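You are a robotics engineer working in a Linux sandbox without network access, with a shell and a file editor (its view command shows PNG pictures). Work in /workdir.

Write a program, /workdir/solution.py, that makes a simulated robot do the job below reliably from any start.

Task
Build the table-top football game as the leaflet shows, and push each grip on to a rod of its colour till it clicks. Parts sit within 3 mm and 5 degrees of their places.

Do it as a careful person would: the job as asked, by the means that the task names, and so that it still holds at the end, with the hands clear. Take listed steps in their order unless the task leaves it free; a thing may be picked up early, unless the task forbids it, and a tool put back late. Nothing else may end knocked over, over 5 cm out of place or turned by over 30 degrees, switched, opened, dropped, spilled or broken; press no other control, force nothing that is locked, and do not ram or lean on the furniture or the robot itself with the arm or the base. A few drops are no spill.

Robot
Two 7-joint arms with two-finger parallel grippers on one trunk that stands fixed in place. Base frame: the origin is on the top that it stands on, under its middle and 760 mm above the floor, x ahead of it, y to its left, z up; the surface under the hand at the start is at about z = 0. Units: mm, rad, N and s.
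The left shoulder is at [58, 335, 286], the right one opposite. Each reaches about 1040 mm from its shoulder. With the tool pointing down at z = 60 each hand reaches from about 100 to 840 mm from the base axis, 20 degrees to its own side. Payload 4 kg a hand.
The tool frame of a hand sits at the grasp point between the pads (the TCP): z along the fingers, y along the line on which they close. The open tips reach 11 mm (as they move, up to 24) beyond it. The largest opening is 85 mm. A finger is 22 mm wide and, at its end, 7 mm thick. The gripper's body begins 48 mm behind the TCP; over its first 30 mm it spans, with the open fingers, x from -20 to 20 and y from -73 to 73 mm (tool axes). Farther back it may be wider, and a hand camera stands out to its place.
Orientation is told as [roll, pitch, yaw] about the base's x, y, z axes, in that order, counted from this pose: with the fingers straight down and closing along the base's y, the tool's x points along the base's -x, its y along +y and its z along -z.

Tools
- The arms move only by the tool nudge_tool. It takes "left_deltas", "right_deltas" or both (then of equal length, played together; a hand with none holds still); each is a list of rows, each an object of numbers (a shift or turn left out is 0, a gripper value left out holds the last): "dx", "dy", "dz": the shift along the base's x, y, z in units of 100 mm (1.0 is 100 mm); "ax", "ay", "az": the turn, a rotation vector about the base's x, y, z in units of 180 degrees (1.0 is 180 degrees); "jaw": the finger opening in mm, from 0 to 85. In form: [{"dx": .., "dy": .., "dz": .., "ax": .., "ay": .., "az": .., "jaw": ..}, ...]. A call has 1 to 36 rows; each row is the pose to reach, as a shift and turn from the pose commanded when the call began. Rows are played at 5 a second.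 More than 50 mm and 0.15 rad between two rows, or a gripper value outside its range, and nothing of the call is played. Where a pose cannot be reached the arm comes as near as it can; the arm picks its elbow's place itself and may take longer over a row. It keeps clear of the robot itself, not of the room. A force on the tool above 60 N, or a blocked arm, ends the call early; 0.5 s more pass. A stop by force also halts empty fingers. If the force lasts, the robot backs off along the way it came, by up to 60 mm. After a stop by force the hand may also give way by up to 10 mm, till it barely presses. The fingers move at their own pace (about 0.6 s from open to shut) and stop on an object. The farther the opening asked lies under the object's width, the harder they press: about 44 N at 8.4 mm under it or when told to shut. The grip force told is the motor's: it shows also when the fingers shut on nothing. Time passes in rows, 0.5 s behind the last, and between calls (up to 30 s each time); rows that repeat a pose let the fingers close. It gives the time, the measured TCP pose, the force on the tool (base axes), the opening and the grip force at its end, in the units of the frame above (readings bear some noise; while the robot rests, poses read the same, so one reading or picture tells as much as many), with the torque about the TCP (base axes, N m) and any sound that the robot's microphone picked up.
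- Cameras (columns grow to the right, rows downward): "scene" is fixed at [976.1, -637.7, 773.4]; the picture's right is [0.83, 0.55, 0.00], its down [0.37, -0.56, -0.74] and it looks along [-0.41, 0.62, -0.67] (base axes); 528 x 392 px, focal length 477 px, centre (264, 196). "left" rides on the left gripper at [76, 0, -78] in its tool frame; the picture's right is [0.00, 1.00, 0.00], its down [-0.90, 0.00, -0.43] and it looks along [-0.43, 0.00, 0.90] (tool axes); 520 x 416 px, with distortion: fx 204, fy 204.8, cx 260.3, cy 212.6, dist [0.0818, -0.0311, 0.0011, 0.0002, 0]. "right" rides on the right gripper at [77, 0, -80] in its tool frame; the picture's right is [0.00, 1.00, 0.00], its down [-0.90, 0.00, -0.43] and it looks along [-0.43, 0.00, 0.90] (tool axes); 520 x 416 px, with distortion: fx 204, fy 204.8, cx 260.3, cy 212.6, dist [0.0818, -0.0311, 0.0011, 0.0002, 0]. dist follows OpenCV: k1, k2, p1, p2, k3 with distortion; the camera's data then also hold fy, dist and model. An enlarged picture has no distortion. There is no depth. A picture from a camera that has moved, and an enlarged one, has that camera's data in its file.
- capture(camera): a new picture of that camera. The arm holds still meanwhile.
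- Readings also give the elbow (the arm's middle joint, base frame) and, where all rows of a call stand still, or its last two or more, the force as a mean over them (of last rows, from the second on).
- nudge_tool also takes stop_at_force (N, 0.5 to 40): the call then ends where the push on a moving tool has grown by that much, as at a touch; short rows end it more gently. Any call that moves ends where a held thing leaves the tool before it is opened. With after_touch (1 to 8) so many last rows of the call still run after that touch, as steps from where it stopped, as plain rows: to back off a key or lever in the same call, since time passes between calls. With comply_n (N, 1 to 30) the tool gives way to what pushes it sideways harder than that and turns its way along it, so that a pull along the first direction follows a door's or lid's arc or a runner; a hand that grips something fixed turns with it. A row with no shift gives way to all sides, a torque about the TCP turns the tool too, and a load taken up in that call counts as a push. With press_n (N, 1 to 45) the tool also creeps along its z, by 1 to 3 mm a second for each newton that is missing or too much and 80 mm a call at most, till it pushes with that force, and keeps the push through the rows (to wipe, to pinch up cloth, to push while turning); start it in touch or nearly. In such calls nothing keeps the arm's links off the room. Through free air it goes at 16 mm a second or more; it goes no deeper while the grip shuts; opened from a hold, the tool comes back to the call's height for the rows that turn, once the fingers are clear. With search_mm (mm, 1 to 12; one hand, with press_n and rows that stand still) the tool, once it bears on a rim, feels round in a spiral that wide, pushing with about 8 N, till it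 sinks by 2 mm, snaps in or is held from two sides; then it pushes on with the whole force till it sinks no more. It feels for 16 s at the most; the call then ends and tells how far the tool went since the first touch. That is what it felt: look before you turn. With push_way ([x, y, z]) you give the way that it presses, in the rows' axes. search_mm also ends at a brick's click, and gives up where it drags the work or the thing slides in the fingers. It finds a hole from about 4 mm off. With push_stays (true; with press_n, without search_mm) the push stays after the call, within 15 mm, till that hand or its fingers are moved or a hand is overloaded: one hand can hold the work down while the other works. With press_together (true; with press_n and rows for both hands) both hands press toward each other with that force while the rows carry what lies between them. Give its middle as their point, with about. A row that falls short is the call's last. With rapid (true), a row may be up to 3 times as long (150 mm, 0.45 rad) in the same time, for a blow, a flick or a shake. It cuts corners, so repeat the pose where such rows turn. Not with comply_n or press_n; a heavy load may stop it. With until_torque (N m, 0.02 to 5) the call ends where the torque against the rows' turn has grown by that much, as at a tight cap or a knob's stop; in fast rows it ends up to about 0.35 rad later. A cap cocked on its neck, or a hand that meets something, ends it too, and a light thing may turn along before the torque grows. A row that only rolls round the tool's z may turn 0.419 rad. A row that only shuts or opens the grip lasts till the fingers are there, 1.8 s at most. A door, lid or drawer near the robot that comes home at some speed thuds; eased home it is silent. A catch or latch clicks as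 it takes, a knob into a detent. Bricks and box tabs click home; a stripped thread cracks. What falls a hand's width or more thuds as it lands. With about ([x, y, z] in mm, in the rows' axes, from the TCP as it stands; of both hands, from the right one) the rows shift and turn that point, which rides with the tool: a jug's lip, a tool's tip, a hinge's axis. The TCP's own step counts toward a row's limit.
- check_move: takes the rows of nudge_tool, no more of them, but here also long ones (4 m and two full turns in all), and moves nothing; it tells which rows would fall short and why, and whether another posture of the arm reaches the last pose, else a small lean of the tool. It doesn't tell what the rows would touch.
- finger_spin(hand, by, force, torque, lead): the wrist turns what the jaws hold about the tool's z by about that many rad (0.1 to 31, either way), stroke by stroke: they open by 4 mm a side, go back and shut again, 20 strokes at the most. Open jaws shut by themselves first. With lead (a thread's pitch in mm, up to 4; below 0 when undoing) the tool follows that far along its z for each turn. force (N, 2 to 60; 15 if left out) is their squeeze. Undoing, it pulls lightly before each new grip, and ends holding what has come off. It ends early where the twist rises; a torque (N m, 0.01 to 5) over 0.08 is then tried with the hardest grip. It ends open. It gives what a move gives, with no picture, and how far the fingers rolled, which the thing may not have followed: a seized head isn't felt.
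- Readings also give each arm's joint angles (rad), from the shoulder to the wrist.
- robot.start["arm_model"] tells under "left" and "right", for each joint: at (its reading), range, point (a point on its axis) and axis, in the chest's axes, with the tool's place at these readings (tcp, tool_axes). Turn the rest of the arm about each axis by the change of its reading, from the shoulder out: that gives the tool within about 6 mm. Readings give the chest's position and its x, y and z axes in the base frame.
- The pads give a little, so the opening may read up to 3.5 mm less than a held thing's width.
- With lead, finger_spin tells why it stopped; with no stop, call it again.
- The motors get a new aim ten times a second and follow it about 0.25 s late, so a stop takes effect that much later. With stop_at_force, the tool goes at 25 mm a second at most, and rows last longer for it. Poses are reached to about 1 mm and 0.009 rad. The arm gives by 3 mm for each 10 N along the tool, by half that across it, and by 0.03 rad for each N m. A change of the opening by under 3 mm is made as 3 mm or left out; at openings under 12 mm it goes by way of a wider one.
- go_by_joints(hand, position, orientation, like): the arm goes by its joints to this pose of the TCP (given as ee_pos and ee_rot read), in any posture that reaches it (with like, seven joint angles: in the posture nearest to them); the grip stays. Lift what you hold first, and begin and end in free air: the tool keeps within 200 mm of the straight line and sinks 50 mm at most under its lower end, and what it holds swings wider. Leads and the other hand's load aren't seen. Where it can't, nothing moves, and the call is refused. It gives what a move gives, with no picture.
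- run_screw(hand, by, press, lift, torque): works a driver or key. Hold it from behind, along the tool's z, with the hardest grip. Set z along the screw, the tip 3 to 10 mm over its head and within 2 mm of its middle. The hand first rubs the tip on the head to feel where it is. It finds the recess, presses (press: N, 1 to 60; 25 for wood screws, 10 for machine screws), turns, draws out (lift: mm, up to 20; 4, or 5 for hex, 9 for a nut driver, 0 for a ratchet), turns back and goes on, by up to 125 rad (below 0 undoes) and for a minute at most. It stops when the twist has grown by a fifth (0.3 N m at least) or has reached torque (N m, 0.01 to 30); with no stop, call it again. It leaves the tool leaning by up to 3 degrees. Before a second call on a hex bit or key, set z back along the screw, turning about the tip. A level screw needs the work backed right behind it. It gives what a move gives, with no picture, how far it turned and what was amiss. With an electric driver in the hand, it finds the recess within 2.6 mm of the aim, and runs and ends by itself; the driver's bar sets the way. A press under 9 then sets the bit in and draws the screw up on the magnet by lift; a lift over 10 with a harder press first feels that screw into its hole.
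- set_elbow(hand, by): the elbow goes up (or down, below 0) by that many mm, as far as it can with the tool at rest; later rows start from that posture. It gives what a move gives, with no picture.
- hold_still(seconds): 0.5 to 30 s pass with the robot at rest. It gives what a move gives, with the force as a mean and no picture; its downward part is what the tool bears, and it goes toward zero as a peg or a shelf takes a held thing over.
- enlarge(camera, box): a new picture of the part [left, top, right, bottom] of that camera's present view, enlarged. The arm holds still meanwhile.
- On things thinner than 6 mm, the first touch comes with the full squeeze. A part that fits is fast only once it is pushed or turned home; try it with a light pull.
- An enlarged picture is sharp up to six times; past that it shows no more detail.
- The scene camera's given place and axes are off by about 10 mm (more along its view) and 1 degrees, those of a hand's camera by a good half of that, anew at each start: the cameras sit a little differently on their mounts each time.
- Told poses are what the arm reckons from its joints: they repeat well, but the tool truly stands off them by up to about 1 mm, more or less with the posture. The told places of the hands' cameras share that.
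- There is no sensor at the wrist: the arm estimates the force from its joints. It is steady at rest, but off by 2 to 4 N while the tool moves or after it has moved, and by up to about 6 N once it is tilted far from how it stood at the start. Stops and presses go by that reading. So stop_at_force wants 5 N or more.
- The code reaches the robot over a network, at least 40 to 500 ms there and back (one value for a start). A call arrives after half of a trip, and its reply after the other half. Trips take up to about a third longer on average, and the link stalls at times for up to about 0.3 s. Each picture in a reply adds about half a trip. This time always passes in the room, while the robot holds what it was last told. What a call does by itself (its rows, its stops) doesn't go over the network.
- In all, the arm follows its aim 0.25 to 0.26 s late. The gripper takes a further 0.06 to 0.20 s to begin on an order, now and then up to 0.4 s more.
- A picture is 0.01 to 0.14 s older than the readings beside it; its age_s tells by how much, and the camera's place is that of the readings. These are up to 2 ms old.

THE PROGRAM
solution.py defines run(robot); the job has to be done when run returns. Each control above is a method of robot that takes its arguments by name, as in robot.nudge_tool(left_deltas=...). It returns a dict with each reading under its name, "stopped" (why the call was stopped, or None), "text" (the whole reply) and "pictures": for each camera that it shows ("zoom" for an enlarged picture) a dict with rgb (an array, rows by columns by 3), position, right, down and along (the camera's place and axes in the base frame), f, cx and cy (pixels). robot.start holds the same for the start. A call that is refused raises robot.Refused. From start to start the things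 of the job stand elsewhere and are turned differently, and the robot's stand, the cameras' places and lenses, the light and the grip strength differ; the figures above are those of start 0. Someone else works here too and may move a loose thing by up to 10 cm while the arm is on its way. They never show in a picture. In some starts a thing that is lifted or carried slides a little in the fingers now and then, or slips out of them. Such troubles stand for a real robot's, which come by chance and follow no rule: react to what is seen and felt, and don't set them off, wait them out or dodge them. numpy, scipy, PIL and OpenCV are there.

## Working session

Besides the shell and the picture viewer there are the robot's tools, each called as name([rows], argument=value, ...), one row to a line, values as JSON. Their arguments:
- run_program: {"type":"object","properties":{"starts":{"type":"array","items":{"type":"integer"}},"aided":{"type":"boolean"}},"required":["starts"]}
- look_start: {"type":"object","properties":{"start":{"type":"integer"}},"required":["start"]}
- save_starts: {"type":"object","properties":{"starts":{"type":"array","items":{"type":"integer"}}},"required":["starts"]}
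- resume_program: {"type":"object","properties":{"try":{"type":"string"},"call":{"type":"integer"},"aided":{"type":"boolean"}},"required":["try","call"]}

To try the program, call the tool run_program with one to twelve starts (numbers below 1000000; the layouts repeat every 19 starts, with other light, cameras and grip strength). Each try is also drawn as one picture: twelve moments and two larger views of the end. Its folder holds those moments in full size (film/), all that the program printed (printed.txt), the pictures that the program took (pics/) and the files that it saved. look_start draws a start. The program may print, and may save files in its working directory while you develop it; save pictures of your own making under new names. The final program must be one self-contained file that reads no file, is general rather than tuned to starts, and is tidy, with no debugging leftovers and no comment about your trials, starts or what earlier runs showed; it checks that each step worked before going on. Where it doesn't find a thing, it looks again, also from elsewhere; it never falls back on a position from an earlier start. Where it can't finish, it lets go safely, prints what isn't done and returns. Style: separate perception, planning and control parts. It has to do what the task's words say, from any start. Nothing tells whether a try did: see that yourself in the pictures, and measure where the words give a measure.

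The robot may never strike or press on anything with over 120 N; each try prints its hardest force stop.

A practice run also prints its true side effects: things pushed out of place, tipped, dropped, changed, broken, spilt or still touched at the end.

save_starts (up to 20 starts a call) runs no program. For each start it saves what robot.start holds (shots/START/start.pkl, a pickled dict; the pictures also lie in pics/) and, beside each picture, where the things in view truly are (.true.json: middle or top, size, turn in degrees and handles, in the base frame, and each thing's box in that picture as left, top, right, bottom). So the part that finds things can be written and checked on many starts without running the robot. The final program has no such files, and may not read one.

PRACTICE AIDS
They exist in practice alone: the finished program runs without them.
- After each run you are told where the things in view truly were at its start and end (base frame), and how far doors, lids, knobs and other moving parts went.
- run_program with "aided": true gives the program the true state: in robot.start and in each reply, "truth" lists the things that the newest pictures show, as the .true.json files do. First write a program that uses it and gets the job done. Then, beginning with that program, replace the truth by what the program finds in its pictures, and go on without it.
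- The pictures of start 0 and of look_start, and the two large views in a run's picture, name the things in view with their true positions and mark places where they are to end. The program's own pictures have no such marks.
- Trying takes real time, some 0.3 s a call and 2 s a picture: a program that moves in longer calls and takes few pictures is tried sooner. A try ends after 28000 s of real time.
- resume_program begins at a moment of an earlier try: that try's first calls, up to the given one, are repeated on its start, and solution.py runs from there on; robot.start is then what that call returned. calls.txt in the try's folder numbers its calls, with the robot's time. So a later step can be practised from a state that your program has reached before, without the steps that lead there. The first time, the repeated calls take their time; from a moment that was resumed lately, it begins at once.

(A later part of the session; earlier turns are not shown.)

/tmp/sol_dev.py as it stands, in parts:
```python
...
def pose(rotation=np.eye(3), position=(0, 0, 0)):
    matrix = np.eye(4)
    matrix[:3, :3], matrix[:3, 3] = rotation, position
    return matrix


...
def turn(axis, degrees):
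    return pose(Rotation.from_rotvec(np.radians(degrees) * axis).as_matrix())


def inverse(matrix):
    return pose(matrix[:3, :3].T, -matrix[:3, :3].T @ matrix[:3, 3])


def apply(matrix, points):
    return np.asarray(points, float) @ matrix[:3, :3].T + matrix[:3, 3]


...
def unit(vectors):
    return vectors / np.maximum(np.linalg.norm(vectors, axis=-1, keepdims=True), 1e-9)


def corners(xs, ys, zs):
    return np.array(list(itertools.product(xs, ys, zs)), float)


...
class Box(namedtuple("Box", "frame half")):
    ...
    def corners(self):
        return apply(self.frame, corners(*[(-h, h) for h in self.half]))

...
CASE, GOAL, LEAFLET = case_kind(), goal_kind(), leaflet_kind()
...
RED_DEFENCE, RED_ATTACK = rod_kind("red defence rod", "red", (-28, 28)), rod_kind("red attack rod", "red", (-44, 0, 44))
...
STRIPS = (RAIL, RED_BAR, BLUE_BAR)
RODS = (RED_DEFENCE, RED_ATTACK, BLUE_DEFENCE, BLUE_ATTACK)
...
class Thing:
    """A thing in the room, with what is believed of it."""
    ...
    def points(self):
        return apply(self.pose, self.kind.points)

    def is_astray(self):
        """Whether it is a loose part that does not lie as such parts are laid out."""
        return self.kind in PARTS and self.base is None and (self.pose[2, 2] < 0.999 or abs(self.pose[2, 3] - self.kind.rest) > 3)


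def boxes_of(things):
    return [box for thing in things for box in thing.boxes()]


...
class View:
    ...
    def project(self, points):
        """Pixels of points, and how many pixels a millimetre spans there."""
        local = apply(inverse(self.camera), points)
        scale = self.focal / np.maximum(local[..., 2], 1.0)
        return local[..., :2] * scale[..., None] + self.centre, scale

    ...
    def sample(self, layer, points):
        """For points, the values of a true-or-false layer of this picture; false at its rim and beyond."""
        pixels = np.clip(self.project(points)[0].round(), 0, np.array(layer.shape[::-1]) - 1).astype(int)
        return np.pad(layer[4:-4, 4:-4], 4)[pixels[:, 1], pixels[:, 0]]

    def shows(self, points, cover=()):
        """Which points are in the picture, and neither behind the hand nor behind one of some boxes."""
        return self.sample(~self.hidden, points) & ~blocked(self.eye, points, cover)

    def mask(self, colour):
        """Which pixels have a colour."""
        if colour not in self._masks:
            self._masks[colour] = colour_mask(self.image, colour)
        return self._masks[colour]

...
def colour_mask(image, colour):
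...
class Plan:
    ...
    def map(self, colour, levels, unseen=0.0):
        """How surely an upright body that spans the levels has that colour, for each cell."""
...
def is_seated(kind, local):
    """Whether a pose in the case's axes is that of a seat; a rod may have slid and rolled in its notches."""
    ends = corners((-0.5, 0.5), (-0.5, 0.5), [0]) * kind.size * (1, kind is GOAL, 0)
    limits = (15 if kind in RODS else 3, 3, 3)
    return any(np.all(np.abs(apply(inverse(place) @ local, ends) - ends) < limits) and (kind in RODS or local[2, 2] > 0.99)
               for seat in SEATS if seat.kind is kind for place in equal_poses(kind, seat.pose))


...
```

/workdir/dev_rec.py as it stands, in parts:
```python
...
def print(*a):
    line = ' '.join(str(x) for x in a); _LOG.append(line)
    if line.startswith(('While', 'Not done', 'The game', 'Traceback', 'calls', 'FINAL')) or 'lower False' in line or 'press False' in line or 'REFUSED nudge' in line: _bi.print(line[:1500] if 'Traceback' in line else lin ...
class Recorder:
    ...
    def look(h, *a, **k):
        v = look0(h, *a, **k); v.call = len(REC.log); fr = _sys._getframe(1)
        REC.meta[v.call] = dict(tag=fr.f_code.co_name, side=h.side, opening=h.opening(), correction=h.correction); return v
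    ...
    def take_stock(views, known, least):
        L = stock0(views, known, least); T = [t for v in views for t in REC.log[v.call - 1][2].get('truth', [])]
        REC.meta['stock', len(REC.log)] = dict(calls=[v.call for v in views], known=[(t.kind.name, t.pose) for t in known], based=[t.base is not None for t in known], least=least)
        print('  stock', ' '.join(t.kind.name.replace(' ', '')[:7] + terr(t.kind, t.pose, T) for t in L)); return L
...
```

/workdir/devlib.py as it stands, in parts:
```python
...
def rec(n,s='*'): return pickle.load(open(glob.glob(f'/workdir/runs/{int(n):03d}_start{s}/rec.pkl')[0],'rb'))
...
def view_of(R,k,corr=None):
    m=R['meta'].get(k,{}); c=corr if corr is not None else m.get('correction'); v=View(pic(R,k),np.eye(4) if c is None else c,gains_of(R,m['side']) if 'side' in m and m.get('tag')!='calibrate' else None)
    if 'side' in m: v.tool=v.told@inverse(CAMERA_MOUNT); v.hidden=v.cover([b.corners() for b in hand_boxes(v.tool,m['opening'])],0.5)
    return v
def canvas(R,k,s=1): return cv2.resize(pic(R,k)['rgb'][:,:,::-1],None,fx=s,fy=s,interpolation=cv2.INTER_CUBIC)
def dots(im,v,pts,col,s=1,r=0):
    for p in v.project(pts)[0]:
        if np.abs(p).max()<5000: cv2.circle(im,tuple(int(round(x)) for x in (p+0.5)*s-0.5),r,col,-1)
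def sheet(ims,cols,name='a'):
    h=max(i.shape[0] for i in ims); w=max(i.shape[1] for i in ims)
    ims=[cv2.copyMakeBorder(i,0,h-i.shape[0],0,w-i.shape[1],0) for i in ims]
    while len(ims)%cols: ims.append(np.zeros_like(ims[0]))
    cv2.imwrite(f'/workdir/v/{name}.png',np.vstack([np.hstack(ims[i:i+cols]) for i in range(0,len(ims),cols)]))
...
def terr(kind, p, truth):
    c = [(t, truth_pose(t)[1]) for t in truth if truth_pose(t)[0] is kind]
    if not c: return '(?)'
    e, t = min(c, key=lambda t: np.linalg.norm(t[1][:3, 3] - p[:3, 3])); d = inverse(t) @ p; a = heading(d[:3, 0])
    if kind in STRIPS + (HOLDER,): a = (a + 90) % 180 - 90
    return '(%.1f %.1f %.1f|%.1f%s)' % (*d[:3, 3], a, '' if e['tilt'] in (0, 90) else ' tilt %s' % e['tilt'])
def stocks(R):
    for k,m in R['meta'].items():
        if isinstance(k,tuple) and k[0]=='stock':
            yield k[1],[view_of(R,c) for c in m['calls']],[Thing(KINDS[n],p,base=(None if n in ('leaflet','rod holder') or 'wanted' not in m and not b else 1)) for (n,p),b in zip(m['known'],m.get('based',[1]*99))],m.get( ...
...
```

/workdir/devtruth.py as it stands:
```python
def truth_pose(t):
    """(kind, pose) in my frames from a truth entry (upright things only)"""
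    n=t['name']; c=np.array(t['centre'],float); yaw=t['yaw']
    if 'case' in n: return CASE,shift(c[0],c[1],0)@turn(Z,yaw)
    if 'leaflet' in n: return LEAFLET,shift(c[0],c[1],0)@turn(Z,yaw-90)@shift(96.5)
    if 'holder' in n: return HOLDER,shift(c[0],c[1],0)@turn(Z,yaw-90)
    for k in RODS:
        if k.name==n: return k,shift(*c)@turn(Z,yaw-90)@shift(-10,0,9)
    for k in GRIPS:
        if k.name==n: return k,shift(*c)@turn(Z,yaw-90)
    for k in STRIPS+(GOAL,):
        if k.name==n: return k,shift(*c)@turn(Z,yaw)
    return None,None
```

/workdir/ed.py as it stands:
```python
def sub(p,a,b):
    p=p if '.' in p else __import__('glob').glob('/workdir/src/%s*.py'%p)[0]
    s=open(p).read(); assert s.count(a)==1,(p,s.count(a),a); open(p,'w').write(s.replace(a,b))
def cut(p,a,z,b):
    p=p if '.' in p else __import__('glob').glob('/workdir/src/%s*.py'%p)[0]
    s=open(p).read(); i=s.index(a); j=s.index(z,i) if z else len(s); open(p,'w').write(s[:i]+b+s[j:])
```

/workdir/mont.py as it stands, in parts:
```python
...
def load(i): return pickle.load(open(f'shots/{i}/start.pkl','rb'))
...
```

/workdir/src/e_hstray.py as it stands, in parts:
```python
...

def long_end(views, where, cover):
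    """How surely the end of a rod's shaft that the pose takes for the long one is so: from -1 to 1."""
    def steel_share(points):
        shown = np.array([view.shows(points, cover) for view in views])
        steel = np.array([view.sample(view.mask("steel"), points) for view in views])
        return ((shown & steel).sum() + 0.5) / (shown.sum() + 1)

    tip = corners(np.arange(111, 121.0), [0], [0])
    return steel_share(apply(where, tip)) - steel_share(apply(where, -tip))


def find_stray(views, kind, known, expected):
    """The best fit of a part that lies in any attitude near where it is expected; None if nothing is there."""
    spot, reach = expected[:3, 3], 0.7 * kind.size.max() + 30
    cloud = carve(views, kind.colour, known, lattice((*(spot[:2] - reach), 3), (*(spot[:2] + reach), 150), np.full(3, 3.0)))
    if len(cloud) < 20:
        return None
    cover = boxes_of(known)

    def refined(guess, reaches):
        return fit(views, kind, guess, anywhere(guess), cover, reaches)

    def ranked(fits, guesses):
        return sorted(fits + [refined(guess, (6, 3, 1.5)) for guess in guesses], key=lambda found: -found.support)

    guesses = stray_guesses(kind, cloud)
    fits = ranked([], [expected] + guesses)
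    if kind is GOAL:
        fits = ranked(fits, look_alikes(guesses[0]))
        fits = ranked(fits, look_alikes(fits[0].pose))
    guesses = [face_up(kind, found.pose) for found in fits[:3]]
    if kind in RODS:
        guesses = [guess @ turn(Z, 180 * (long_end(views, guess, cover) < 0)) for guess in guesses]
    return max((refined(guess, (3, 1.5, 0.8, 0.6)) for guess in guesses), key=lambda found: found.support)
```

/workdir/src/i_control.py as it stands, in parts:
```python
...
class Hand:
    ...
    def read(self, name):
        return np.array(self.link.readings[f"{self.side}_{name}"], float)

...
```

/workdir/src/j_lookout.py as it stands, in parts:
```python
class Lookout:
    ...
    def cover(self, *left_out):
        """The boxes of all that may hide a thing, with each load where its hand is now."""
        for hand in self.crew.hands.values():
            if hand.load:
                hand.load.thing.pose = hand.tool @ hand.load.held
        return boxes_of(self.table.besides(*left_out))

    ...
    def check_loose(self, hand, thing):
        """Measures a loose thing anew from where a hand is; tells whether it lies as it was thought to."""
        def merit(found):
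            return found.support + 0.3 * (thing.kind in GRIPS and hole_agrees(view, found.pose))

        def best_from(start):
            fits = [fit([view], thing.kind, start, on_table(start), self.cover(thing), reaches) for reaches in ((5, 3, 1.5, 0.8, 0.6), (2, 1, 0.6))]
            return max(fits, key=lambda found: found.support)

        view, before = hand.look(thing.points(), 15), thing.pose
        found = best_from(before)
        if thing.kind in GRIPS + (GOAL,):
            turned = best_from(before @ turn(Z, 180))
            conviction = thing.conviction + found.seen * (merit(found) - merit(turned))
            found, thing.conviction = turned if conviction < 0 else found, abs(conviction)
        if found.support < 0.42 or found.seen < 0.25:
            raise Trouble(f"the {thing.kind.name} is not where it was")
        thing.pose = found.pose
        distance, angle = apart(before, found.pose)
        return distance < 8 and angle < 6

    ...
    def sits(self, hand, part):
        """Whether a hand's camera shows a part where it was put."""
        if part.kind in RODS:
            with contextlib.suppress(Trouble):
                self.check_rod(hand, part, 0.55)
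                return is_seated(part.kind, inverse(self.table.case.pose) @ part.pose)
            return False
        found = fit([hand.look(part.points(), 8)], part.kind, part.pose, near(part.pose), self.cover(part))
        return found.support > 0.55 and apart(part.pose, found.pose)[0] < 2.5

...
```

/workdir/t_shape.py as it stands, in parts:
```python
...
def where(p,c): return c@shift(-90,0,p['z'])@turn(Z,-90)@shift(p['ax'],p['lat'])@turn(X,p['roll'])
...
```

```bash
cd /workdir && echo total $(grep -h "  stock leaflet" runs/02[1-9]*/log.txt runs/03*/log.txt | grep -c "redatta"); grep -o "[a-z]*\(defe\|atta\|att\|def\)([^)]*|-\?1[0-9][0-9][^)]*)" runs/02[1-9]*/log.txt runs/03*/log.txt; cat src/e_gfind.py
```

```text
total 55
runs/024_start0/log.txt:redatta(1.7 2.8 -0.0|179.8)
runs/024_start0/log.txt:redatta(1.1 2.8 -0.1|179.9)
runs/024_start18/log.txt:bluedef(1.1 -0.8 -0.1|-179.4)
runs/024_start18/log.txt:redatta(-0.2 3.0 -0.0|179.9)
runs/030_start39/log.txt:redatta(-1.0 2.0 -0.1|-179.8)
runs/030_start47/log.txt:redatta(1.2 -0.3 -0.0|-179.4)
runs/030_start47/log.txt:redatta(1.3 -0.5 -0.1|-179.8)
# ---- Finding things --------------------------------------------------------------------

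def level_grid(xs, ys, z, cell):
    """Points of a level rectangle, as the pixels of a map."""
    x, y = np.meshgrid(np.arange(xs[0], xs[1] + 0.1, cell), np.arange(ys[0], ys[1] + 0.1, cell))
    return np.dstack([x, y, np.full(x.shape, float(z))])


def spot_case(view):
    """Roughly where the case is, from its pitch's colours and lines; None if it is not in view."""
    table, green = level_grid(*WORKSPACE, FLOOR_Z, 6.0), view.mask("green")
    density = cv2.GaussianBlur(view.read(green, view.project(table)[0]), (0, 0), 10)
    middle = table[np.unravel_index(density.argmax(), density.shape)]
    span = 2 * int(5 * view.project(middle)[1]) + 5
    light = view.image.min(2)
    ridges = (light > 1.15 * cv2.blur(light, (span, span))) & (cv2.blur(green.astype(np.float32), (span, span)) > 0.35)
    layers = np.dstack([green, view.mask("red"), view.mask("blue"), ridges]).astype(np.float32)
    x, y, _ = level_grid((-140, 140), (-74, 74), 0, 2.0).transpose(2, 0, 1)
    area = (np.abs(x) > 107) & (np.abs(y) < 34)
    lines = (np.abs(x) < 2.5) | (np.abs(np.hypot(x, y) - 23.3) < 2.5)
    pattern = np.dstack([1.0 - 2 * area, 3 * area * (x < 0), 3 * area * (x > 0), 12 * (lines - lines.mean())]).astype(np.float32)
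    window = level_grid((-240, 240), (-134, 134), FLOOR_Z, 2.0)

    def match(angle):
        frame = shift(*middle[:2]) @ turn(Z, angle)
        ground = view.read(layers, view.project(apply(frame, window))[0])
        _, score, _, (column, row) = cv2.minMaxLoc(cv2.matchTemplate(ground, pattern, cv2.TM_CCORR))
        return score / area.size, angle, frame @ shift(2 * column - 100, 2 * row - 60)

    rough = max(map(match, np.arange(0, 360, 6.0)))[1]
    score, _, where = max(map(match, rough + np.arange(-4, 4.1, 1.0)))
    return where if score > 0.3 else None


class Plan:
    """Views laid flat, as maps of the table at any height."""

    CELL = 2.0

    def __init__(self, views, known=()):
        self.views, self.origin = views, np.array(WORKSPACE)[:, 0]
        self.size = tuple(int(span / self.CELL) for span in np.ptp(WORKSPACE, axis=1))
        self.known, self.cover = known, boxes_of(known)
        solids = [solid for thing in known for solid in outer_solids(thing)]
        self.shown = [~(view.hidden | view.cover(solids, 2)) for view in views]

    def map(self, colour, levels, unseen=0.0):
        """How surely an upright body that spans the levels has that colour, for each cell."""
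        total, weight = np.float32(1e-3 * unseen), np.float32(1e-3)
        for view, shown in zip(self.views, self.shown):
            layers = np.dstack([view.mask(colour) & shown, shown]).astype(np.float32)
            flat = np.min([self._flatten(view, layers, z) for z in levels], 0)
            total, weight = total + flat[..., 0], weight + flat[..., 1]
        return total / weight

    def _flatten(self, view, layers, z):
        cells = np.float32([(0, 0), (50, 0), (0, 50), (50, 50)]) + np.float32((view.on_level(view.centre, z)[0, :2] - self.origin) / self.CELL)
        pixels = view.project(np.c_[cells * self.CELL + self.origin, np.full(4, z)])[0]
        return cv2.warpPerspective(layers, cv2.getPerspectiveTransform(np.float32(pixels), cells), self.size)

    def at(self, ground, points):
        """The values of a map at points."""
        cells = np.clip(((points[..., :2] - self.origin) / self.CELL).round().astype(int), 0, np.array(self.size) - 1)
        return ground[cells[..., 1], cells[..., 0]]

    def blobs(self, ground):
        """The middle, the extent and the area of each patch of a map."""
        _, _, stats, middles = cv2.connectedComponentsWithStats((ground > 0.5).astype(np.uint8))
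        return [(middle, box[:4], box[4] * self.CELL ** 2) for middle, box in zip(middles[1:] * self.CELL + self.origin, stats[1:])]

    def footprints(self, ground, length, width, least=0.45):
        """The poses on the table of rectangles of that size that stand out in a map, best first."""
        inner = [int(side / self.CELL / 2 - 0.4) * 2 + 1 for side in (length, width)]
        outer = [inner[0] + 12, inner[1] + 8]
        share, found = np.prod(inner) / np.prod(outer), []
        solid = cv2.morphologyEx(ground, cv2.MORPH_OPEN, np.ones((inner[1] // 2 + 1,) * 2, np.uint8))
        for _, (left, top, wide, high), area in self.blobs(solid):
            if area < 0.3 * length * width or np.hypot(wide, high) < 0.45 * inner[0]:
                continue
            middle, span = (float(left + wide / 2), float(top + high / 2)), int(np.hypot(wide, high) + outer[0] / 2)
            for angle in np.arange(0, 180, np.clip(300 / length, 1.5, 6)):
                warp = cv2.getRotationMatrix2D(middle, angle, 1.0) + [[0, 0, span / 2 - middle[0]], [0, 0, span / 2 - middle[1]]]
                turned = cv2.warpAffine(ground, warp, (span, span))
                inside, both = (cv2.blur(turned, tuple(size), borderType=cv2.BORDER_CONSTANT) for size in (inner, outer))
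                score = inside - (both - share * inside) / (1 - share)
                if score.max() > least:
                    peaks = (score > least) & (score == cv2.dilate(score, np.ones(inner[::-1], np.uint8)))
                    for row, column in np.argwhere(peaks)[:12]:
                        spot = (cv2.invertAffineTransform(warp) @ [column, row, 1]) * self.CELL + self.origin
                        found.append((score[row, column], shift(*spot) @ turn(Z, angle)))
        best = []
        for _, where in sorted(found, key=lambda entry: -entry[0]):
            if all(np.any(np.abs(apply(inverse(other), where[:3, 3])[:2]) > (0.8 * length, 0.9 * width)) for other in best):
                best.append(where)
        return best

    def best_fit(self, kind, guesses, reaches):
        """The best fit from some guesses of one thing's pose, in the views that show it best."""
        def merit(pair):
            view, shown = pair
            pixels, scale = view.project(kind.hull.placed(guesses[0]).edge_points(10))
            steepness = unit(view.eye - guesses[0][:3, 3])[2]
            return view.read(shown, pixels).mean() ** 3 * np.sqrt(scale.min()) * steepness ** 2

        best = Fit(guesses[0], None, 0.0, 0.0)
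        for view, _ in sorted(zip(self.views, self.shown), key=merit, reverse=True)[:3]:
            for guess in guesses if best.support < 0.72 else ():
                found = fit([view], kind, guess, on_table(guess), self.cover, reaches)
                if found.seen > 0.4 and found.support > best.support:
                    best = found
        return best


def outer_solids(thing):
    """Convex solids that take in a thing and all that it hides."""
    if thing.kind is CASE:
        return [Box.spanning((-x, x), (-y, y), (0, z)).placed(thing.pose).corners() for x, y, z in ((150, 85, WALL_Z), (176, 36, FLOOR_Z))]
    return [box.corners() for box in thing.boxes()]


def leaflet_poses(plan):
    """The pose of the leaflet, from its bright sheet, as a list that is empty if it is not seen."""
    lean = LEAFLET.boxes[0].frame[:3, :3]
    rows = [(height, np.linspace(-195, 195, 9), 1.0) for height in (15, 100, 200, 280)]
    rows += [(height, np.array([-228, 228]), -0.5) for height in (15, 100, 200, 280)]
    rows += [(height, np.linspace(-195, 195, 9), -1.0) for height in (-18, 323)]
    maps = {height: cv2.blur(plan.map("lit white", [height * lean[2, 2]], unseen=0.4), (7, 7)) for height, _, _ in rows}

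    def best(spots, angles):
        found = []
        for angle in angles:
            frame = turn(Z, angle)[:3, :3] @ lean
            scores = sum(weight * plan.at(maps[height], spots[:, None] + corners([0], ys, [height]) @ frame.T).mean(1) for height, ys, weight in rows)
            found.append((scores.max(), angle, spots[scores.argmax()]))
        return max(found, key=lambda entry: entry[0])

    _, angle, spot = best(level_grid(*WORKSPACE, 0, 20.0).reshape(-1, 3), range(0, 360, 6))
    score, angle, spot = best(spot + level_grid((-30, 30), (-30, 30), 0, 3.0).reshape(-1, 3), angle + np.arange(-6, 7))
    if score < 1.8:
        return []
    rough = shift(*spot) @ turn(Z, angle)
    found = plan.best_fit(LEAFLET, [rough], (14, 7, 3, 2))
    return [found.pose if found.support > 0.5 and apart(found.pose, rough)[0] < 25 else rough]


def rod_guesses(plan, kind):
    """Poses of upright rods, from rows of men on a steel shaft."""
    men = [middle for middle, _, area in plan.blobs(plan.map(kind.colour, (kind.rest - 4, kind.rest + 13))) if 30 < area < 330]
    steel, guesses = plan.map("steel", [kind.rest], unseen=0.5), []
    for first, last in itertools.combinations(men, 2):
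        middle = (first + last) / 2
        has_third = any(np.linalg.norm(man - middle) < 6 for man in men)
        if abs(np.linalg.norm(last - first) - np.ptp(kind.men)) < 6 and has_third == (len(kind.men) == 3):
            ways = [shift(*middle, kind.rest) @ turn(Z, heading(way)) for way in (last - first, first - last)]
            shaft = corners(np.r_[-100:-68:4, 70:102:4], (-2, 0, 2), [0])
            if plan.at(steel, apply(ways[0], shaft)).reshape(-1, 3).max(1).mean() > 0.45:
                guesses.append(ways[:1])
    return guesses


def holder_poses(plan):
    """The pose of the rod holder, as a list that is empty if it is not seen; all four rods in it give it away."""
    rods = [thing.pose for thing in plan.known if thing.kind in RODS and thing.base is None]
    ground = ndimage.grey_closing(plan.map(HOLDER.colour, [3]), 11)
    if not rods:
        spots = [[spot, spot @ turn(Z, 90)] for spot in plan.footprints(ground, 174, 174)]
        fits = [plan.best_fit(HOLDER, ways, (16, 12, 6, 3, 1.5)) for ways in spots]
        return [found.pose for found in sorted(fits, key=lambda found: -found.support) if found.support > 0.45]
    spots = [levelled(rod, 0) @ shift(y=slot) for rod in rods for slot in HOLDER_SLOTS]
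    floor = corners(np.arange(-70, 71.0, 5), np.arange(-85, 86.0, 5), [0])

    def merit(spot):
        inside = sum(np.linalg.norm(apply(inverse(spot), rod[:3, 3])[:2]) < 75 for rod in rods)
        return inside + plan.at(ground, apply(spot, floor)).mean()

    return [max(spots, key=merit)]


def find(plan, kind, least):
    """The poses of the loose things of a kind that the plan's views bear out by at least so much, the surest first."""
    if kind in (LEAFLET, HOLDER):
        return leaflet_poses(plan) if kind is LEAFLET else holder_poses(plan)
    if kind in RODS:
        guesses = rod_guesses(plan, kind)
    else:
        if kind is GOAL:
            spots, ways = plan.footprints(plan.map("lit white", [2 * kind.rest]), 55, 34), (90, -90)
        else:
            spots = plan.footprints(plan.map(lit(kind.colour), [10, 13], unseen=0.3), *kind.size[:2], least=0.35 if kind in STRIPS else 0.5)
            ways = (0,)
        guesses = [[spot @ shift(z=kind.rest) @ turn(Z, way) for way in ways] for spot in spots]
    poses = []
    for found in sorted((plan.best_fit(kind, ways, (6, 3, 1.5, 0.8)) for ways in guesses), key=lambda found: -found.support):
        if found.support > least - 0.07 * (kind in RODS) and all(apart(found.pose, other)[0] > 12 for other in poses):
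            poses.append(found.pose @ turn(Z, 180 * (kind in RODS and long_end(plan.views, found.pose, plan.cover) < 0)))
    return poses


def take_stock(views, known, least):
    """The things of the kit that views show besides the known ones."""
    things = []
    for kind, count in STOCK.items():
        missing = count - sum(thing.kind is kind for thing in known)
        if missing:
            things += [Thing(kind, where) for where in find(Plan(views, known + things), kind, least)[:missing]]
    return things
```

```bash
cd /workdir && export OMP_NUM_THREADS=1 && cat > /tmp/s3.py <<'EOF'
exec(open('devlib.py').read())
ims=[]
for n,s in ((30,39),(24,0)):
    R=rec(n,s); done=False
    for call,views,known,least,T in stocks(R):
        L=take_stock(views,known+[],least)
        for t in L:
            if t.kind is RED_ATTACK:
                e=terr(t.kind,t.pose,T); print(n,s,call,e,long_end(views,t.pose,boxes_of(known+L[:2])))
                if '17' in e.split('|')[1]:
                    cs=R['meta']['stock',call]['calls']
                    for c,v in zip(cs,views):
                        tip=corners(np.arange(111,121.0),[0],[0]); A,Bq=apply(t.pose,tip),apply(t.pose,-tip); cov=boxes_of(known+L[:2])
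                        print('  ',c,[(v.shows(p,cov).sum(),(v.shows(p,cov)&v.sample(v.mask('steel'),p)).sum()) for p in (A,Bq)])
                        if v.shows(A,cov).any() or v.shows(Bq,cov).any():
                            im=canvas(R,c,3); dots(im,v,A,(0,255,0),3,1); dots(im,v,Bq,(255,0,255),3,1); m=(v.project(t.pose[:3,3])[0]*3).astype(int); im=cv2.copyMakeBorder(im,300,300,300,300,0); ims.append(im[max(m[1],0):m[1]+600,max(m[0],0):m[0]+600])
                    done=True
        if done: break
sheet(ims[:6],3)
EOF
timeout 550 python3 /tmp/s3.py
```

```text
30 39 54 (-1.6 -0.0 0.0|0.0) 0.9523809523809523
30 39 134 (-1.3 -0.2 0.0|0.0) 0.45454545454545453
30 39 197 (-1.0 2.0 -0.1|-179.8) 0.1298701298701298
   181 [(np.int64(0), np.int64(0)), (np.int64(0), np.int64(0))]
   183 [(np.int64(0), np.int64(0)), (np.int64(10), np.int64(7))]
   185 [(np.int64(10), np.int64(8)), (np.int64(10), np.int64(6))]
   187 [(np.int64(0), np.int64(0)), (np.int64(0), np.int64(0))]
   193 [(np.int64(0), np.int64(0)), (np.int64(0), np.int64(0))]
   195 [(np.int64(0), np.int64(0)), (np.int64(0), np.int64(0))]
   197 [(np.int64(0), np.int64(0)), (np.int64(0), np.int64(0))]
24 0 44 (1.4 0.6 0.0|-0.4) 0.9307359307359307
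24 0 105 (1.7 2.6 -0.1|179.9) 0.2337662337662338
   92 [(np.int64(0), np.int64(0)), (np.int64(0), np.int64(0))]
   94 [(np.int64(0), np.int64(0)), (np.int64(10), np.int64(4))]
   96 [(np.int64(10), np.int64(6)), (np.int64(10), np.int64(3))]
   98 [(np.int64(0), np.int64(0)), (np.int64(0), np.int64(0))]
   101 [(np.int64(0), np.int64(0)), (np.int64(0), np.int64(0))]
   103 [(np.int64(0), np.int64(0)), (np.int64(0), np.int64(0))]
   105 [(np.int64(0), np.int64(0)), (np.int64(0), np.int64(0))]
```

View /workdir/v/a.png

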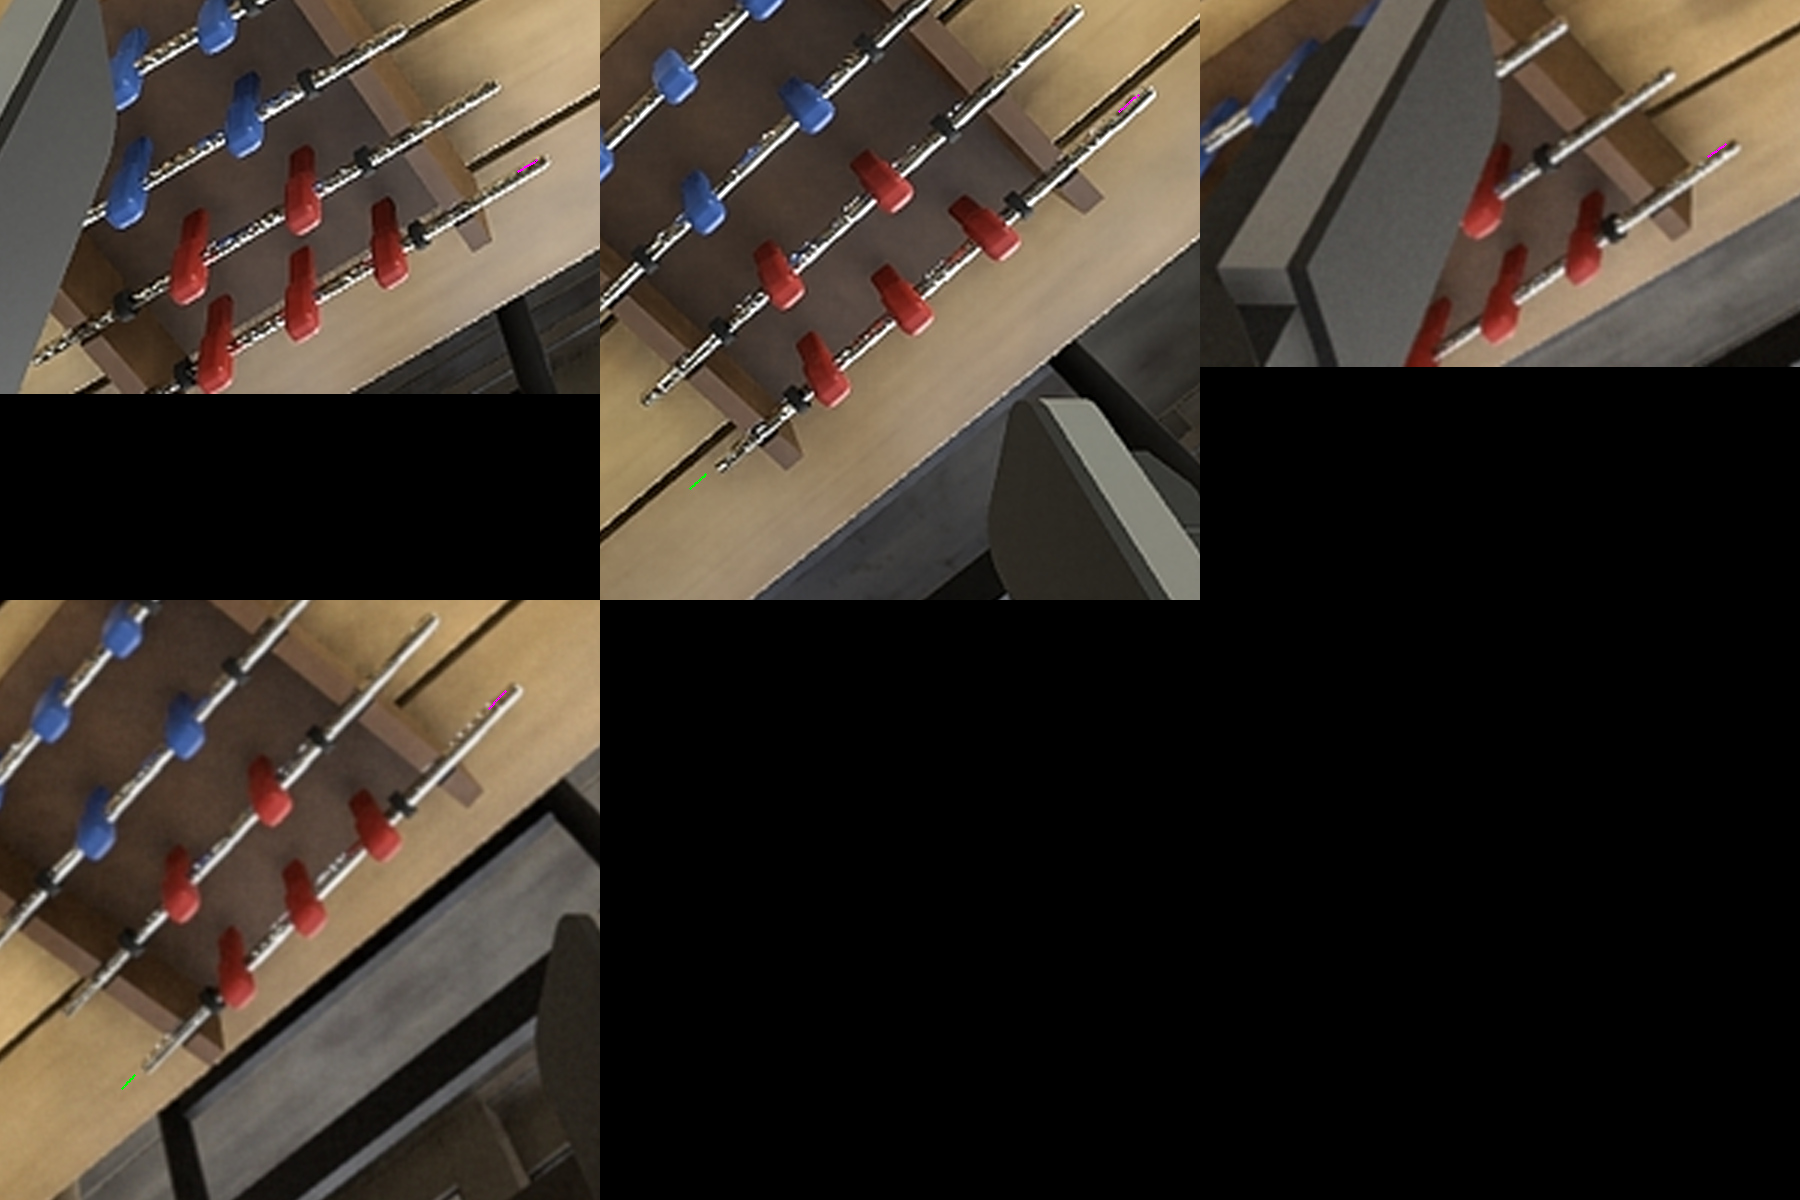

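```bash
cd /workdir && export OMP_NUM_THREADS=1 && cat devtruth.py && cat > /tmp/s4.py <<'EOF'
exec(open('devlib.py').read())
import multiprocessing as mp
XS=np.arange(84,132.1,1.0); YS=np.arange(-10,10.1,0.5)
def job(f):
    R=pickle.load(open(f,'rb')); out=[]
    fitted={}
    for F in R['fits']:
        if F['kind'].endswith('rod') and F['who'] in ('best_from','check_rod') and F['support']>fitted.get((F['call'],F['kind']),(0.45,))[0]: fitted[F['call'],F['kind']]=(F['support'],F['pose'],F['who'],F['cover'])
    for k,m in R['meta'].items():
        if not isinstance(k,int) or m['tag'] not in ('look_down','check_loose','check_rod','inspect') or m['correction'] is None: continue
        T=R['log'][k-1][2].get('truth',[])
        rods=[(t,*truth_pose(t)) for t in T if t['name'].endswith('rod')]
        if not rods: continue
        v=view_of(R,k)
        others=[Thing(*truth_pose(t)) for t in T if truth_pose(t)[0] in (CASE,LEAFLET)+STRIPS]
        grips=[truth_pose(t)[1][:3,3] for t in T if t['name'].endswith('grip')]
        for t,kind,p in rods:
            if t['tilt']!=90 or t['centre'][2] not in (34,40): continue
            if any(np.linalg.norm(apply(p,np.array([126.,0,0]))-g)<15 for g in grips): continue
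            if m['tag'] in ('check_loose','check_rod'):
                if (k,kind.name) not in fitted: continue
                q=fitted[k,kind.name][1]; p=q@turn(Z,180*(q[:3,0]@p[:3,0]<0))
            elif m['tag']=='inspect': continue
            ends=[]
            for sg in (1,-1):
                ax=apply(p,np.outer(sg*XS,X)); across=unit(np.cross(p[:3,0],v.eye-ax[len(ax)//2]))
                grid=ax[:,None]+YS[:,None]*across
                ends.append((v.read(v.image,v.project(grid)[0]),v.shows(grid.reshape(-1,3),boxes_of(others)).reshape(grid.shape[:2])))
            out.append(dict(f=f,k=k,tag=m['tag'],kind=kind.name,ends=ends,scale=v.project(p[:3,3])[1]))
    return out
if __name__=='__main__':
    fs=sorted(glob.glob('runs/02[13-9]_*/rec.pkl')+glob.glob('runs/030_*/rec.pkl'))
    with mp.Pool(2) as P: A=sum(P.map(job,fs,1),[])
    pickle.dump(A,open('/tmp/ends.pkl','wb')); print(len(A))
EOF
timeout 570 python3 /tmp/s4.py
```

```text
def truth_pose(t):
    """(kind, pose) in my frames from a truth entry (upright things only)"""
    n=t['name']; c=np.array(t['centre'],float); yaw=t['yaw']
    if 'case' in n: return CASE,shift(c[0],c[1],0)@turn(Z,yaw)
    if 'leaflet' in n: return LEAFLET,shift(c[0],c[1],0)@turn(Z,yaw-90)@shift(96.5)
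    if 'holder' in n: return HOLDER,shift(c[0],c[1],0)@turn(Z,yaw-90)
    for k in RODS:
        if k.name==n: return k,shift(*c)@turn(Z,yaw-90)@shift(-10,0,9)
    for k in GRIPS:
        if k.name==n: return k,shift(*c)@turn(Z,yaw-90)
    for k in STRIPS+(GOAL,):
        if k.name==n: return k,shift(*c)@turn(Z,yaw)
    return None,None
6826
```

```bash
cd /workdir && export OMP_NUM_THREADS=1 && cat > /tmp/s5.py <<'EOF'
exec(open('devlib.py').read())
A=pickle.load(open('/tmp/ends.pkl','rb')); XS=np.arange(84,132.1,1.0); YS=np.arange(-10,10.1,0.5)
sel=(XS>=110)&(XS<=121)
def m_old(im,sh):
    return colour_mask(im,'steel')[sel,20].mean()
def prof(im,s): return np.log(im[s].mean(0)+8)
def ridge(p,w=2.5,side=6):
    p=ndimage.uniform_filter1d(p,7); c=np.arange(20-int(2*w),21+int(2*w)); d=2*side
    return np.minimum(p[c]-p[np.clip(c-d,0,40)],p[c]-p[np.clip(c+d,0,40)]).max()
def m_blue(im,sh): return ridge(prof(im,sel)[:,2])
def m_sat(im,sh): p=prof(im,sel); return ridge(p[:,2]-p[:,0])
def m_both(im,sh): return m_blue(im,sh)+2*m_sat(im,sh)
from collections import defaultdict
for name,m in (('old',m_old),('blue',m_blue),('sat',m_sat),('both',m_both)):
    for tag in ('look_down','check_loose','check_rod'):
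        L=[[m(*a['ends'][i]) for a in A if a['tag']==tag and a['ends'][i][1][sel,8:33].all()] for i in (0,1)]
        print(name,tag,len(L[0]),len(L[1]),'long',np.percentile(L[0],[0,1,5,50]),'short',np.percentile(L[1],[50,95,99,100]))
print({tag:(sum(a['tag']==tag for a in A), sum(a['tag']==tag and any(e[1][sel,8:33].all() for e in a['ends']) for a in A)) for tag in ('look_down','check_loose','check_rod')})
EOF
python3 /tmp/s5.py
```

```text
old look_down 1978 1951 long [0. 0. 1. 1.] short [0. 1. 1. 1.]
old check_loose 59 29 long [1. 1. 1. 1.] short [0.   0.18 0.73 0.92]
old check_rod 267 3 long [0.   0.14 0.75 1.  ] short [0. 0. 0. 0.]
blue look_down 1978 1951 long [-0.09  0.    0.13  0.49] short [-0.    0.06  0.11  0.54]
blue check_loose 59 29 long [-0.14 -0.14  0.06  0.44] short [-0.    0.02  0.02  0.02]
blue check_rod 267 3 long [-0.2  -0.11  0.04  0.44] short [-0.01 -0.01 -0.01 -0.01]
sat look_down 1978 1951 long [0.01 0.14 0.23 0.4 ] short [-0.    0.05  0.1   0.39]
sat check_loose 59 29 long [0.2  0.21 0.25 0.42] short [0.   0.04 0.04 0.05]
sat check_rod 267 3 long [-0.15  0.15  0.29  0.45] short [-0.02 -0.01 -0.01 -0.01]
both look_down 1978 1951 long [0.01 0.38 0.6  1.29] short [-0.01  0.14  0.29  1.25]
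both check_loose 59 29 long [0.26 0.29 0.6  1.34] short [-0.    0.08  0.08  0.08]
both check_rod 267 3 long [-0.5   0.27  0.7   1.34] short [-0.05 -0.04 -0.04 -0.04]
{'look_down': (6400, 2834), 'check_loose': (60, 60), 'check_rod': (366, 270)}
```

```bash
cd /workdir && export OMP_NUM_THREADS=1 && cat > /tmp/e7.py <<'EOF'
s=open('/tmp/s5.py').read()
s=s.replace("from collections","""def m_dot(im,sh):
    p=prof(im,sel); t=ndimage.uniform_filter1d(p-p.mean(1,keepdims=True),7,axis=0)
    return np.sqrt(max(((t[15:26]-t[3:14])*(t[15:26]-t[27:38])).sum(1).max(),0))
from collections""").replace("(('old',m_old),('blue',m_blue),('sat',m_sat),('both',m_both))","(('sat',m_sat),('dot',m_dot))")
exec(s)
EOF
python3 /tmp/e7.py
```

```text
sat look_down 1978 1951 long [0.01 0.14 0.23 0.4 ] short [-0.    0.05  0.1   0.39]
sat check_loose 59 29 long [0.2  0.21 0.25 0.42] short [0.   0.04 0.04 0.05]
sat check_rod 267 3 long [-0.15  0.15  0.29  0.45] short [-0.02 -0.01 -0.01 -0.01]
dot look_down 1978 1951 long [0.03 0.11 0.17 0.3 ] short [0.01 0.11 0.19 0.29]
dot check_loose 59 29 long [0.15 0.16 0.19 0.32] short [0.01 0.1  0.12 0.13]
dot check_rod 267 3 long [0.07 0.13 0.23 0.33] short [0.   0.01 0.01 0.01]
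{'look_down': (6400, 2834), 'check_loose': (60, 60), 'check_rod': (366, 270)}
```

```bash
cd /workdir && cat > /tmp/e8.py <<'EOF'
exec(open('/workdir/ed.py').read())
cut('e_hs', 'def long_end(', 'def find_stray', '''def long_end(views, where, cover):
    """Above 0 if the views show a rod's long end where the pose has it, below 0 if they show it at the other side."""
    votes = 0.0
    for view, end in itertools.product(views, (1, -1)):
        axis = apply(where, np.outer(end * np.arange(110, 122.0), X))
        band = axis[:, None] + np.arange(-10, 10.1, 0.5)[:, None] * unit(np.cross(where[:3, 0], view.eye - axis[0]))
        if view.shows(band[:, 8:33].reshape(-1, 3), cover).all():
            red, _, blue = np.log(view.read(view.image, view.project(band)[0]).mean(0) + 8).T
            cool = ndimage.uniform_filter1d(blue - red, 7)  # steel is cooler in colour than the wood on both sides of it
            ridge = np.max(cool[15:26] - np.maximum(cool[3:14], cool[27:38]))
            votes += end * np.clip((ridge - 0.12) / 0.1, -1, 1)
    return votes


''')
sub('j_l', '''            found, thing.conviction = turned if conviction < 0 else found, abs(conviction)
''', '''            found, thing.conviction = turned if conviction < 0 else found, abs(conviction)
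        elif thing.kind in RODS and not thing.is_astray() and long_end([view], found.pose, self.cover(thing)) < 0:
            found = best_from(found.pose @ turn(Z, 180))
''')
sub('j_l', '''                return is_seated(part.kind, inverse(self.table.case.pose) @ part.pose)
''', '''                is_reversed = long_end([hand.look(part.points())], part.pose, self.cover(part)) < 0
                return is_seated(part.kind, inverse(self.table.case.pose) @ part.pose) and not is_reversed
''')
EOF
python3 /tmp/e8.py; grep -v "best_from\|refind_case\|mount\|  stock" runs/030_start39/log.txt | cut -c1-190 | awk '/CHAOS drop at \[534/{f=1} f' | head -70
```

```text
While fitting the red end bar: CHAOS drop at [534.   8. 166.].
  957 spots red end bar [array([506., -19.,  70.])]
   [973] stray red end bar views 6 s0.78 at [498. -25.  63.] up [0.49 0.87 0.01] true [(500.0, -26.0, 63.0, 90)] 5s
== gathering fallen parts call 973 t 2478
  took left cost 3.9 lean 30 open +14 width 12.1 to [350. 300.  10.]
  984 check_load   red end bar      s0.71 v0.78 d[ 2.4 -8.3  0.  -0.   0.7  6. ] err(-0.3 -6.2 -6.2|3.6 tilt 46)
  lower True [-0.15  0.3  -1.51] [1.1 1.6 0. ]
   [1007] stray red end bar views 6 s0.64 at [351. 303.   6.] up [0.   1.   0.01] true [(350.0, 302.0, 8.0, 90)] 5s
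  took left cost 3.6 lean 1 open +14 width 12.1 to [425. 375.  10.]
  1014 check_load   red end bar      s0.93 v0.72 d[ 0.4  1.6  0.9 -0.1 -0.1  0.9] err(0.4 0.2 -1.5|-0.5 tilt 45)
  lower True [-0.15  0.3  -0.98] [-1.   1.4  1.9]
   [1035] stray red end bar views 6 s0.74 at [426. 369.   5.] up [0.   0.04 1.  ] true [(426.0, 369.0, 6.0, 0)] 6s
== fitting the red end bar call 1035 t 2661
  took left cost 0.3 lean 0 open +14 width 16.0 to [ 473. -117.   72.]
  1042 check_case   case             s0.84 v0.76 d[-0.9 -2.9  0.5 -0.1 -0.1 -0.1] err(-0.5 -0.4 0.4|0.1)
  1044 check_load   red end bar      s0.77 v0.81 d[-0.2 -0.6 -1.6  0.   0.6  0.1] err(-0.2 0.1 -2.0|-0.1)
  1047 check_load   red end bar      s0.89 v0.83 d[ 0.1  0.  -0.2 -0.   0.2  0. ] err(-0.4 0.2 -2.3|-0.0 tilt 1)
   [1048 nudge_tool] stopped in row 3 (left hand): the force on the tool changed by as much as was asked; the commanded pose now lies on the row's line, as far along as the tool got | stoppe
  lower False [ 0.22  0.56 28.24] [-1.5  0.3 -1.6]
  1051 check_case   case             s0.86 v0.79 d[ 0.   0.2 -0.  -0.   0.  -0. ] err(-0.4 -0.2 0.3|0.1)
  1053 check_load   red end bar      s0.81 v0.81 d[-0.1 -0.   0.4 -0.   0.8 -0.1] err(0.1 0.2 -1.8|-0.1)
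  1056 check_load   red end bar      s0.84 v0.83 d[ 0.1  0.  -0.3 -0.   0.2 -0. ] err(-0.4 0.0 -1.6|0.3 tilt 1)
   [1057 nudge_tool] stopped in row 3 (left hand): the force on the tool changed by as much as was asked; the commanded pose now lies on the row's line, as far along as the tool got | stoppe
  lower False [-0.16  0.1  28.53] [-1.6  1.1 -0.7]
  1060 check_case   case             s0.86 v0.80 d[ 0.1 -0.1  0.1 -0.  -0.  -0. ] err(-0.3 -0.3 0.4|0.1)
  1062 check_load   red end bar      s0.66 v0.83 d[ 0.2  0.  -0.9  0.   1.3 -0.1] err(-0.1 -0.2 -3.0|-0.2 tilt 2)
  1065 check_load   red end bar      s0.71 v0.83 d[ 0.1  0.  -0.9  0.   0.2  0. ] err(-0.3 1.0 -4.2|0.2 tilt 1)
  lower False [ 0.63 -0.14 27.74] [-0.1  1.6 -1.4]
  1070 check_case   case             s0.86 v0.79 d[-0.2  0.1 -0.1  0.  -0.  -0. ] err(-0.5 -0.2 0.3|0.0)
  1072 check_load   red end bar      s0.72 v0.79 d[-0.1 -0.   0.9  0.   1.5  0. ] err(-0.3 0.5 -3.5|0.2 tilt 1)
  1075 check_load   red end bar      s0.68 v0.83 d[ 0.   0.  -0.2 -0.   0.  -0. ] err(-0.2 0.6 -3.2|0.3)
  lower False [ 0.13 -0.25 28.04] [-0.6  0.1 -0.9]
While fitting the red end bar: the red end bar does not go down into its place.
  1080 check_load   red end bar      s0.63 v0.83 d[-0.3  0.1  0.4  0.   0.4 -0. ] err(-0.2 0.2 -3.2|-0.3 tilt 1)
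  lower True [-0.25 -0.06 -1.68] [-0.9  0.5 -1.3]
== fitting the red end bar call 1134 t 2875
  took left cost 0.3 lean 0 open +14 width 16.0 to [ 473. -117.   72.]
  1141 check_case   case             s0.84 v0.77 d[-0.8 -2.6  0.5 -0.  -0.  -0.1] err(-0.4 -0.1 0.4|0.1)
  1143 check_load   red end bar      s0.80 v0.82 d[-0.  -0.6 -1.6  0.1  0.6 -0. ] err(-0.3 0.6 -1.4|0.2)
  1146 check_load   red end bar      s0.86 v0.82 d[ 0.2 -0.  -0.5 -0.   0.4  0. ] err(-0.5 0.8 -1.7|0.2 tilt 1)
   [1147 nudge_tool] stopped in row 3 (left hand): the force on the tool changed by as much as was asked; the commanded pose now lies on the row's line, as far along as the tool got | stoppe
  lower False [ 0.94  0.23 28.32] [-0.4  0.6 -2.2]
  1150 check_case   case             s0.85 v0.79 d[ 0.1 -0.4 -0.2 -0.  -0.   0. ] err(-0.2 -0.5 0.3|0.1)
  1152 check_load   red end bar      s0.83 v0.83 d[-0.   0.   0.2 -0.   0.9 -0. ] err(0.2 -0.1 -1.3|0.0)
  1155 check_load   red end bar      s0.84 v0.82 d[ 0.  -0.  -0.2 -0.   0.1  0.1] err(-0.6 1.0 -1.9|0.2 tilt 1)
   [1156 nudge_tool] stopped in row 3 (left hand): the force on the tool changed by as much as was asked; the commanded pose now lies on the row's line, as far along as the tool got | stoppe
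  lower False [ 0.26  0.56 27.13] [-0.6  1.6 -1.5]
  1159 check_case   case             s0.86 v0.79 d[-0.1  0.3  0.2 -0.   0.   0. ] err(-0.3 -0.2 0.4|0.1)
  1161 check_load   red end bar      s0.83 v0.82 d[-0.  -0.   0.3 -0.   0.9  0. ] err(-0.4 0.7 -2.1|0.1)
  1164 check_load   red end bar      s0.85 v0.82 d[ 0.1 -0.  -0.1  0.   0.3  0. ] err(0.5 0.7 -1.7|0.2 tilt 1)
   [1165 nudge_tool] stopped in row 3 (left hand): the force on the tool changed by as much as was asked; the commanded pose now lies on the row's line, as far along as the tool got | stoppe
  lower False [ 0.32  0.8  27.74] [-0.8  0.3 -0.8]
  1168 check_case   case             s0.86 v0.79 d[-0.2 -0.2 -0.1 -0.  -0.   0. ] err(-0.5 -0.4 0.3|0.1)
  1170 check_load   red end bar      s0.84 v0.82 d[-0.   0.   0.3 -0.   1.  -0. ] err(-0.1 0.4 -1.3|-0.3 tilt 1)
  1173 check_load   red end bar      s0.84 v0.81 d[ 0.  -0.  -0.1 -0.   0.1  0.1] err(-0.6 0.2 -1.5|0.0 tilt 2)
   [1174 nudge_tool] stopped in row 3 (left hand): the force on the tool changed by as much as was asked; the commanded pose now lies on the row's line, as far along as the tool got | stoppe
  lower False [-0.21  0.31 27.92] [ 0.   0.8 -0.7]
While fitting the red end bar: the red end bar does not go down into its place.
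  1177 check_load   red end bar      s0.62 v0.83 d[-0.3  0.1 -0.4 -0.   0.5 -0. ] err(-0.8 -0.4 -2.7|-0.4)
  lower True [-0.48  0.67 -2.09] [0.1 0.8 0.8]
== fitting the red end bar call 1208 t 3026
While fitting the red end bar: the fingers did not get hold of the red end bar.
   [1277] stray red end bar views 6 s0.75 at [446. 291.   4.] up [0.   0.01 1.  ] true [(446.0, 291.0, 6.0, 0)] 6s
== fitting the red end bar call 1277 t 3197
  took left cost 0.2 lean 0 open +14 width 16.0 to [ 473. -117.   72.]
  1284 check_case   case             s0.85 v0.77 d[-0.9 -2.5  0.6  0.  -0.1 -0.1] err(-0.3 -0.2 0.3|0.1)
  1286 check_load   red end bar      s0.81 v0.82 d[-0.6 -0.6 -1.9  0.   1.1  0.1] err(0.1 0.0 -1.6|0.0)
  1289 check_load   red end bar      s0.88 v0.83 d[ 0.1 -0.  -0.2  0.   0.1  0. ] err(-0.5 1.0 -2.0|0.1 tilt 1)
   [1290 nudge_tool] stopped in row 3 (left hand): the force on the tool changed by as much as was asked; the commanded pose now lies on the row's line, as far along as the tool got | stoppe
  lower False [-0.04 -0.07 28.02] [-0.5  0.5 -1.5]
```

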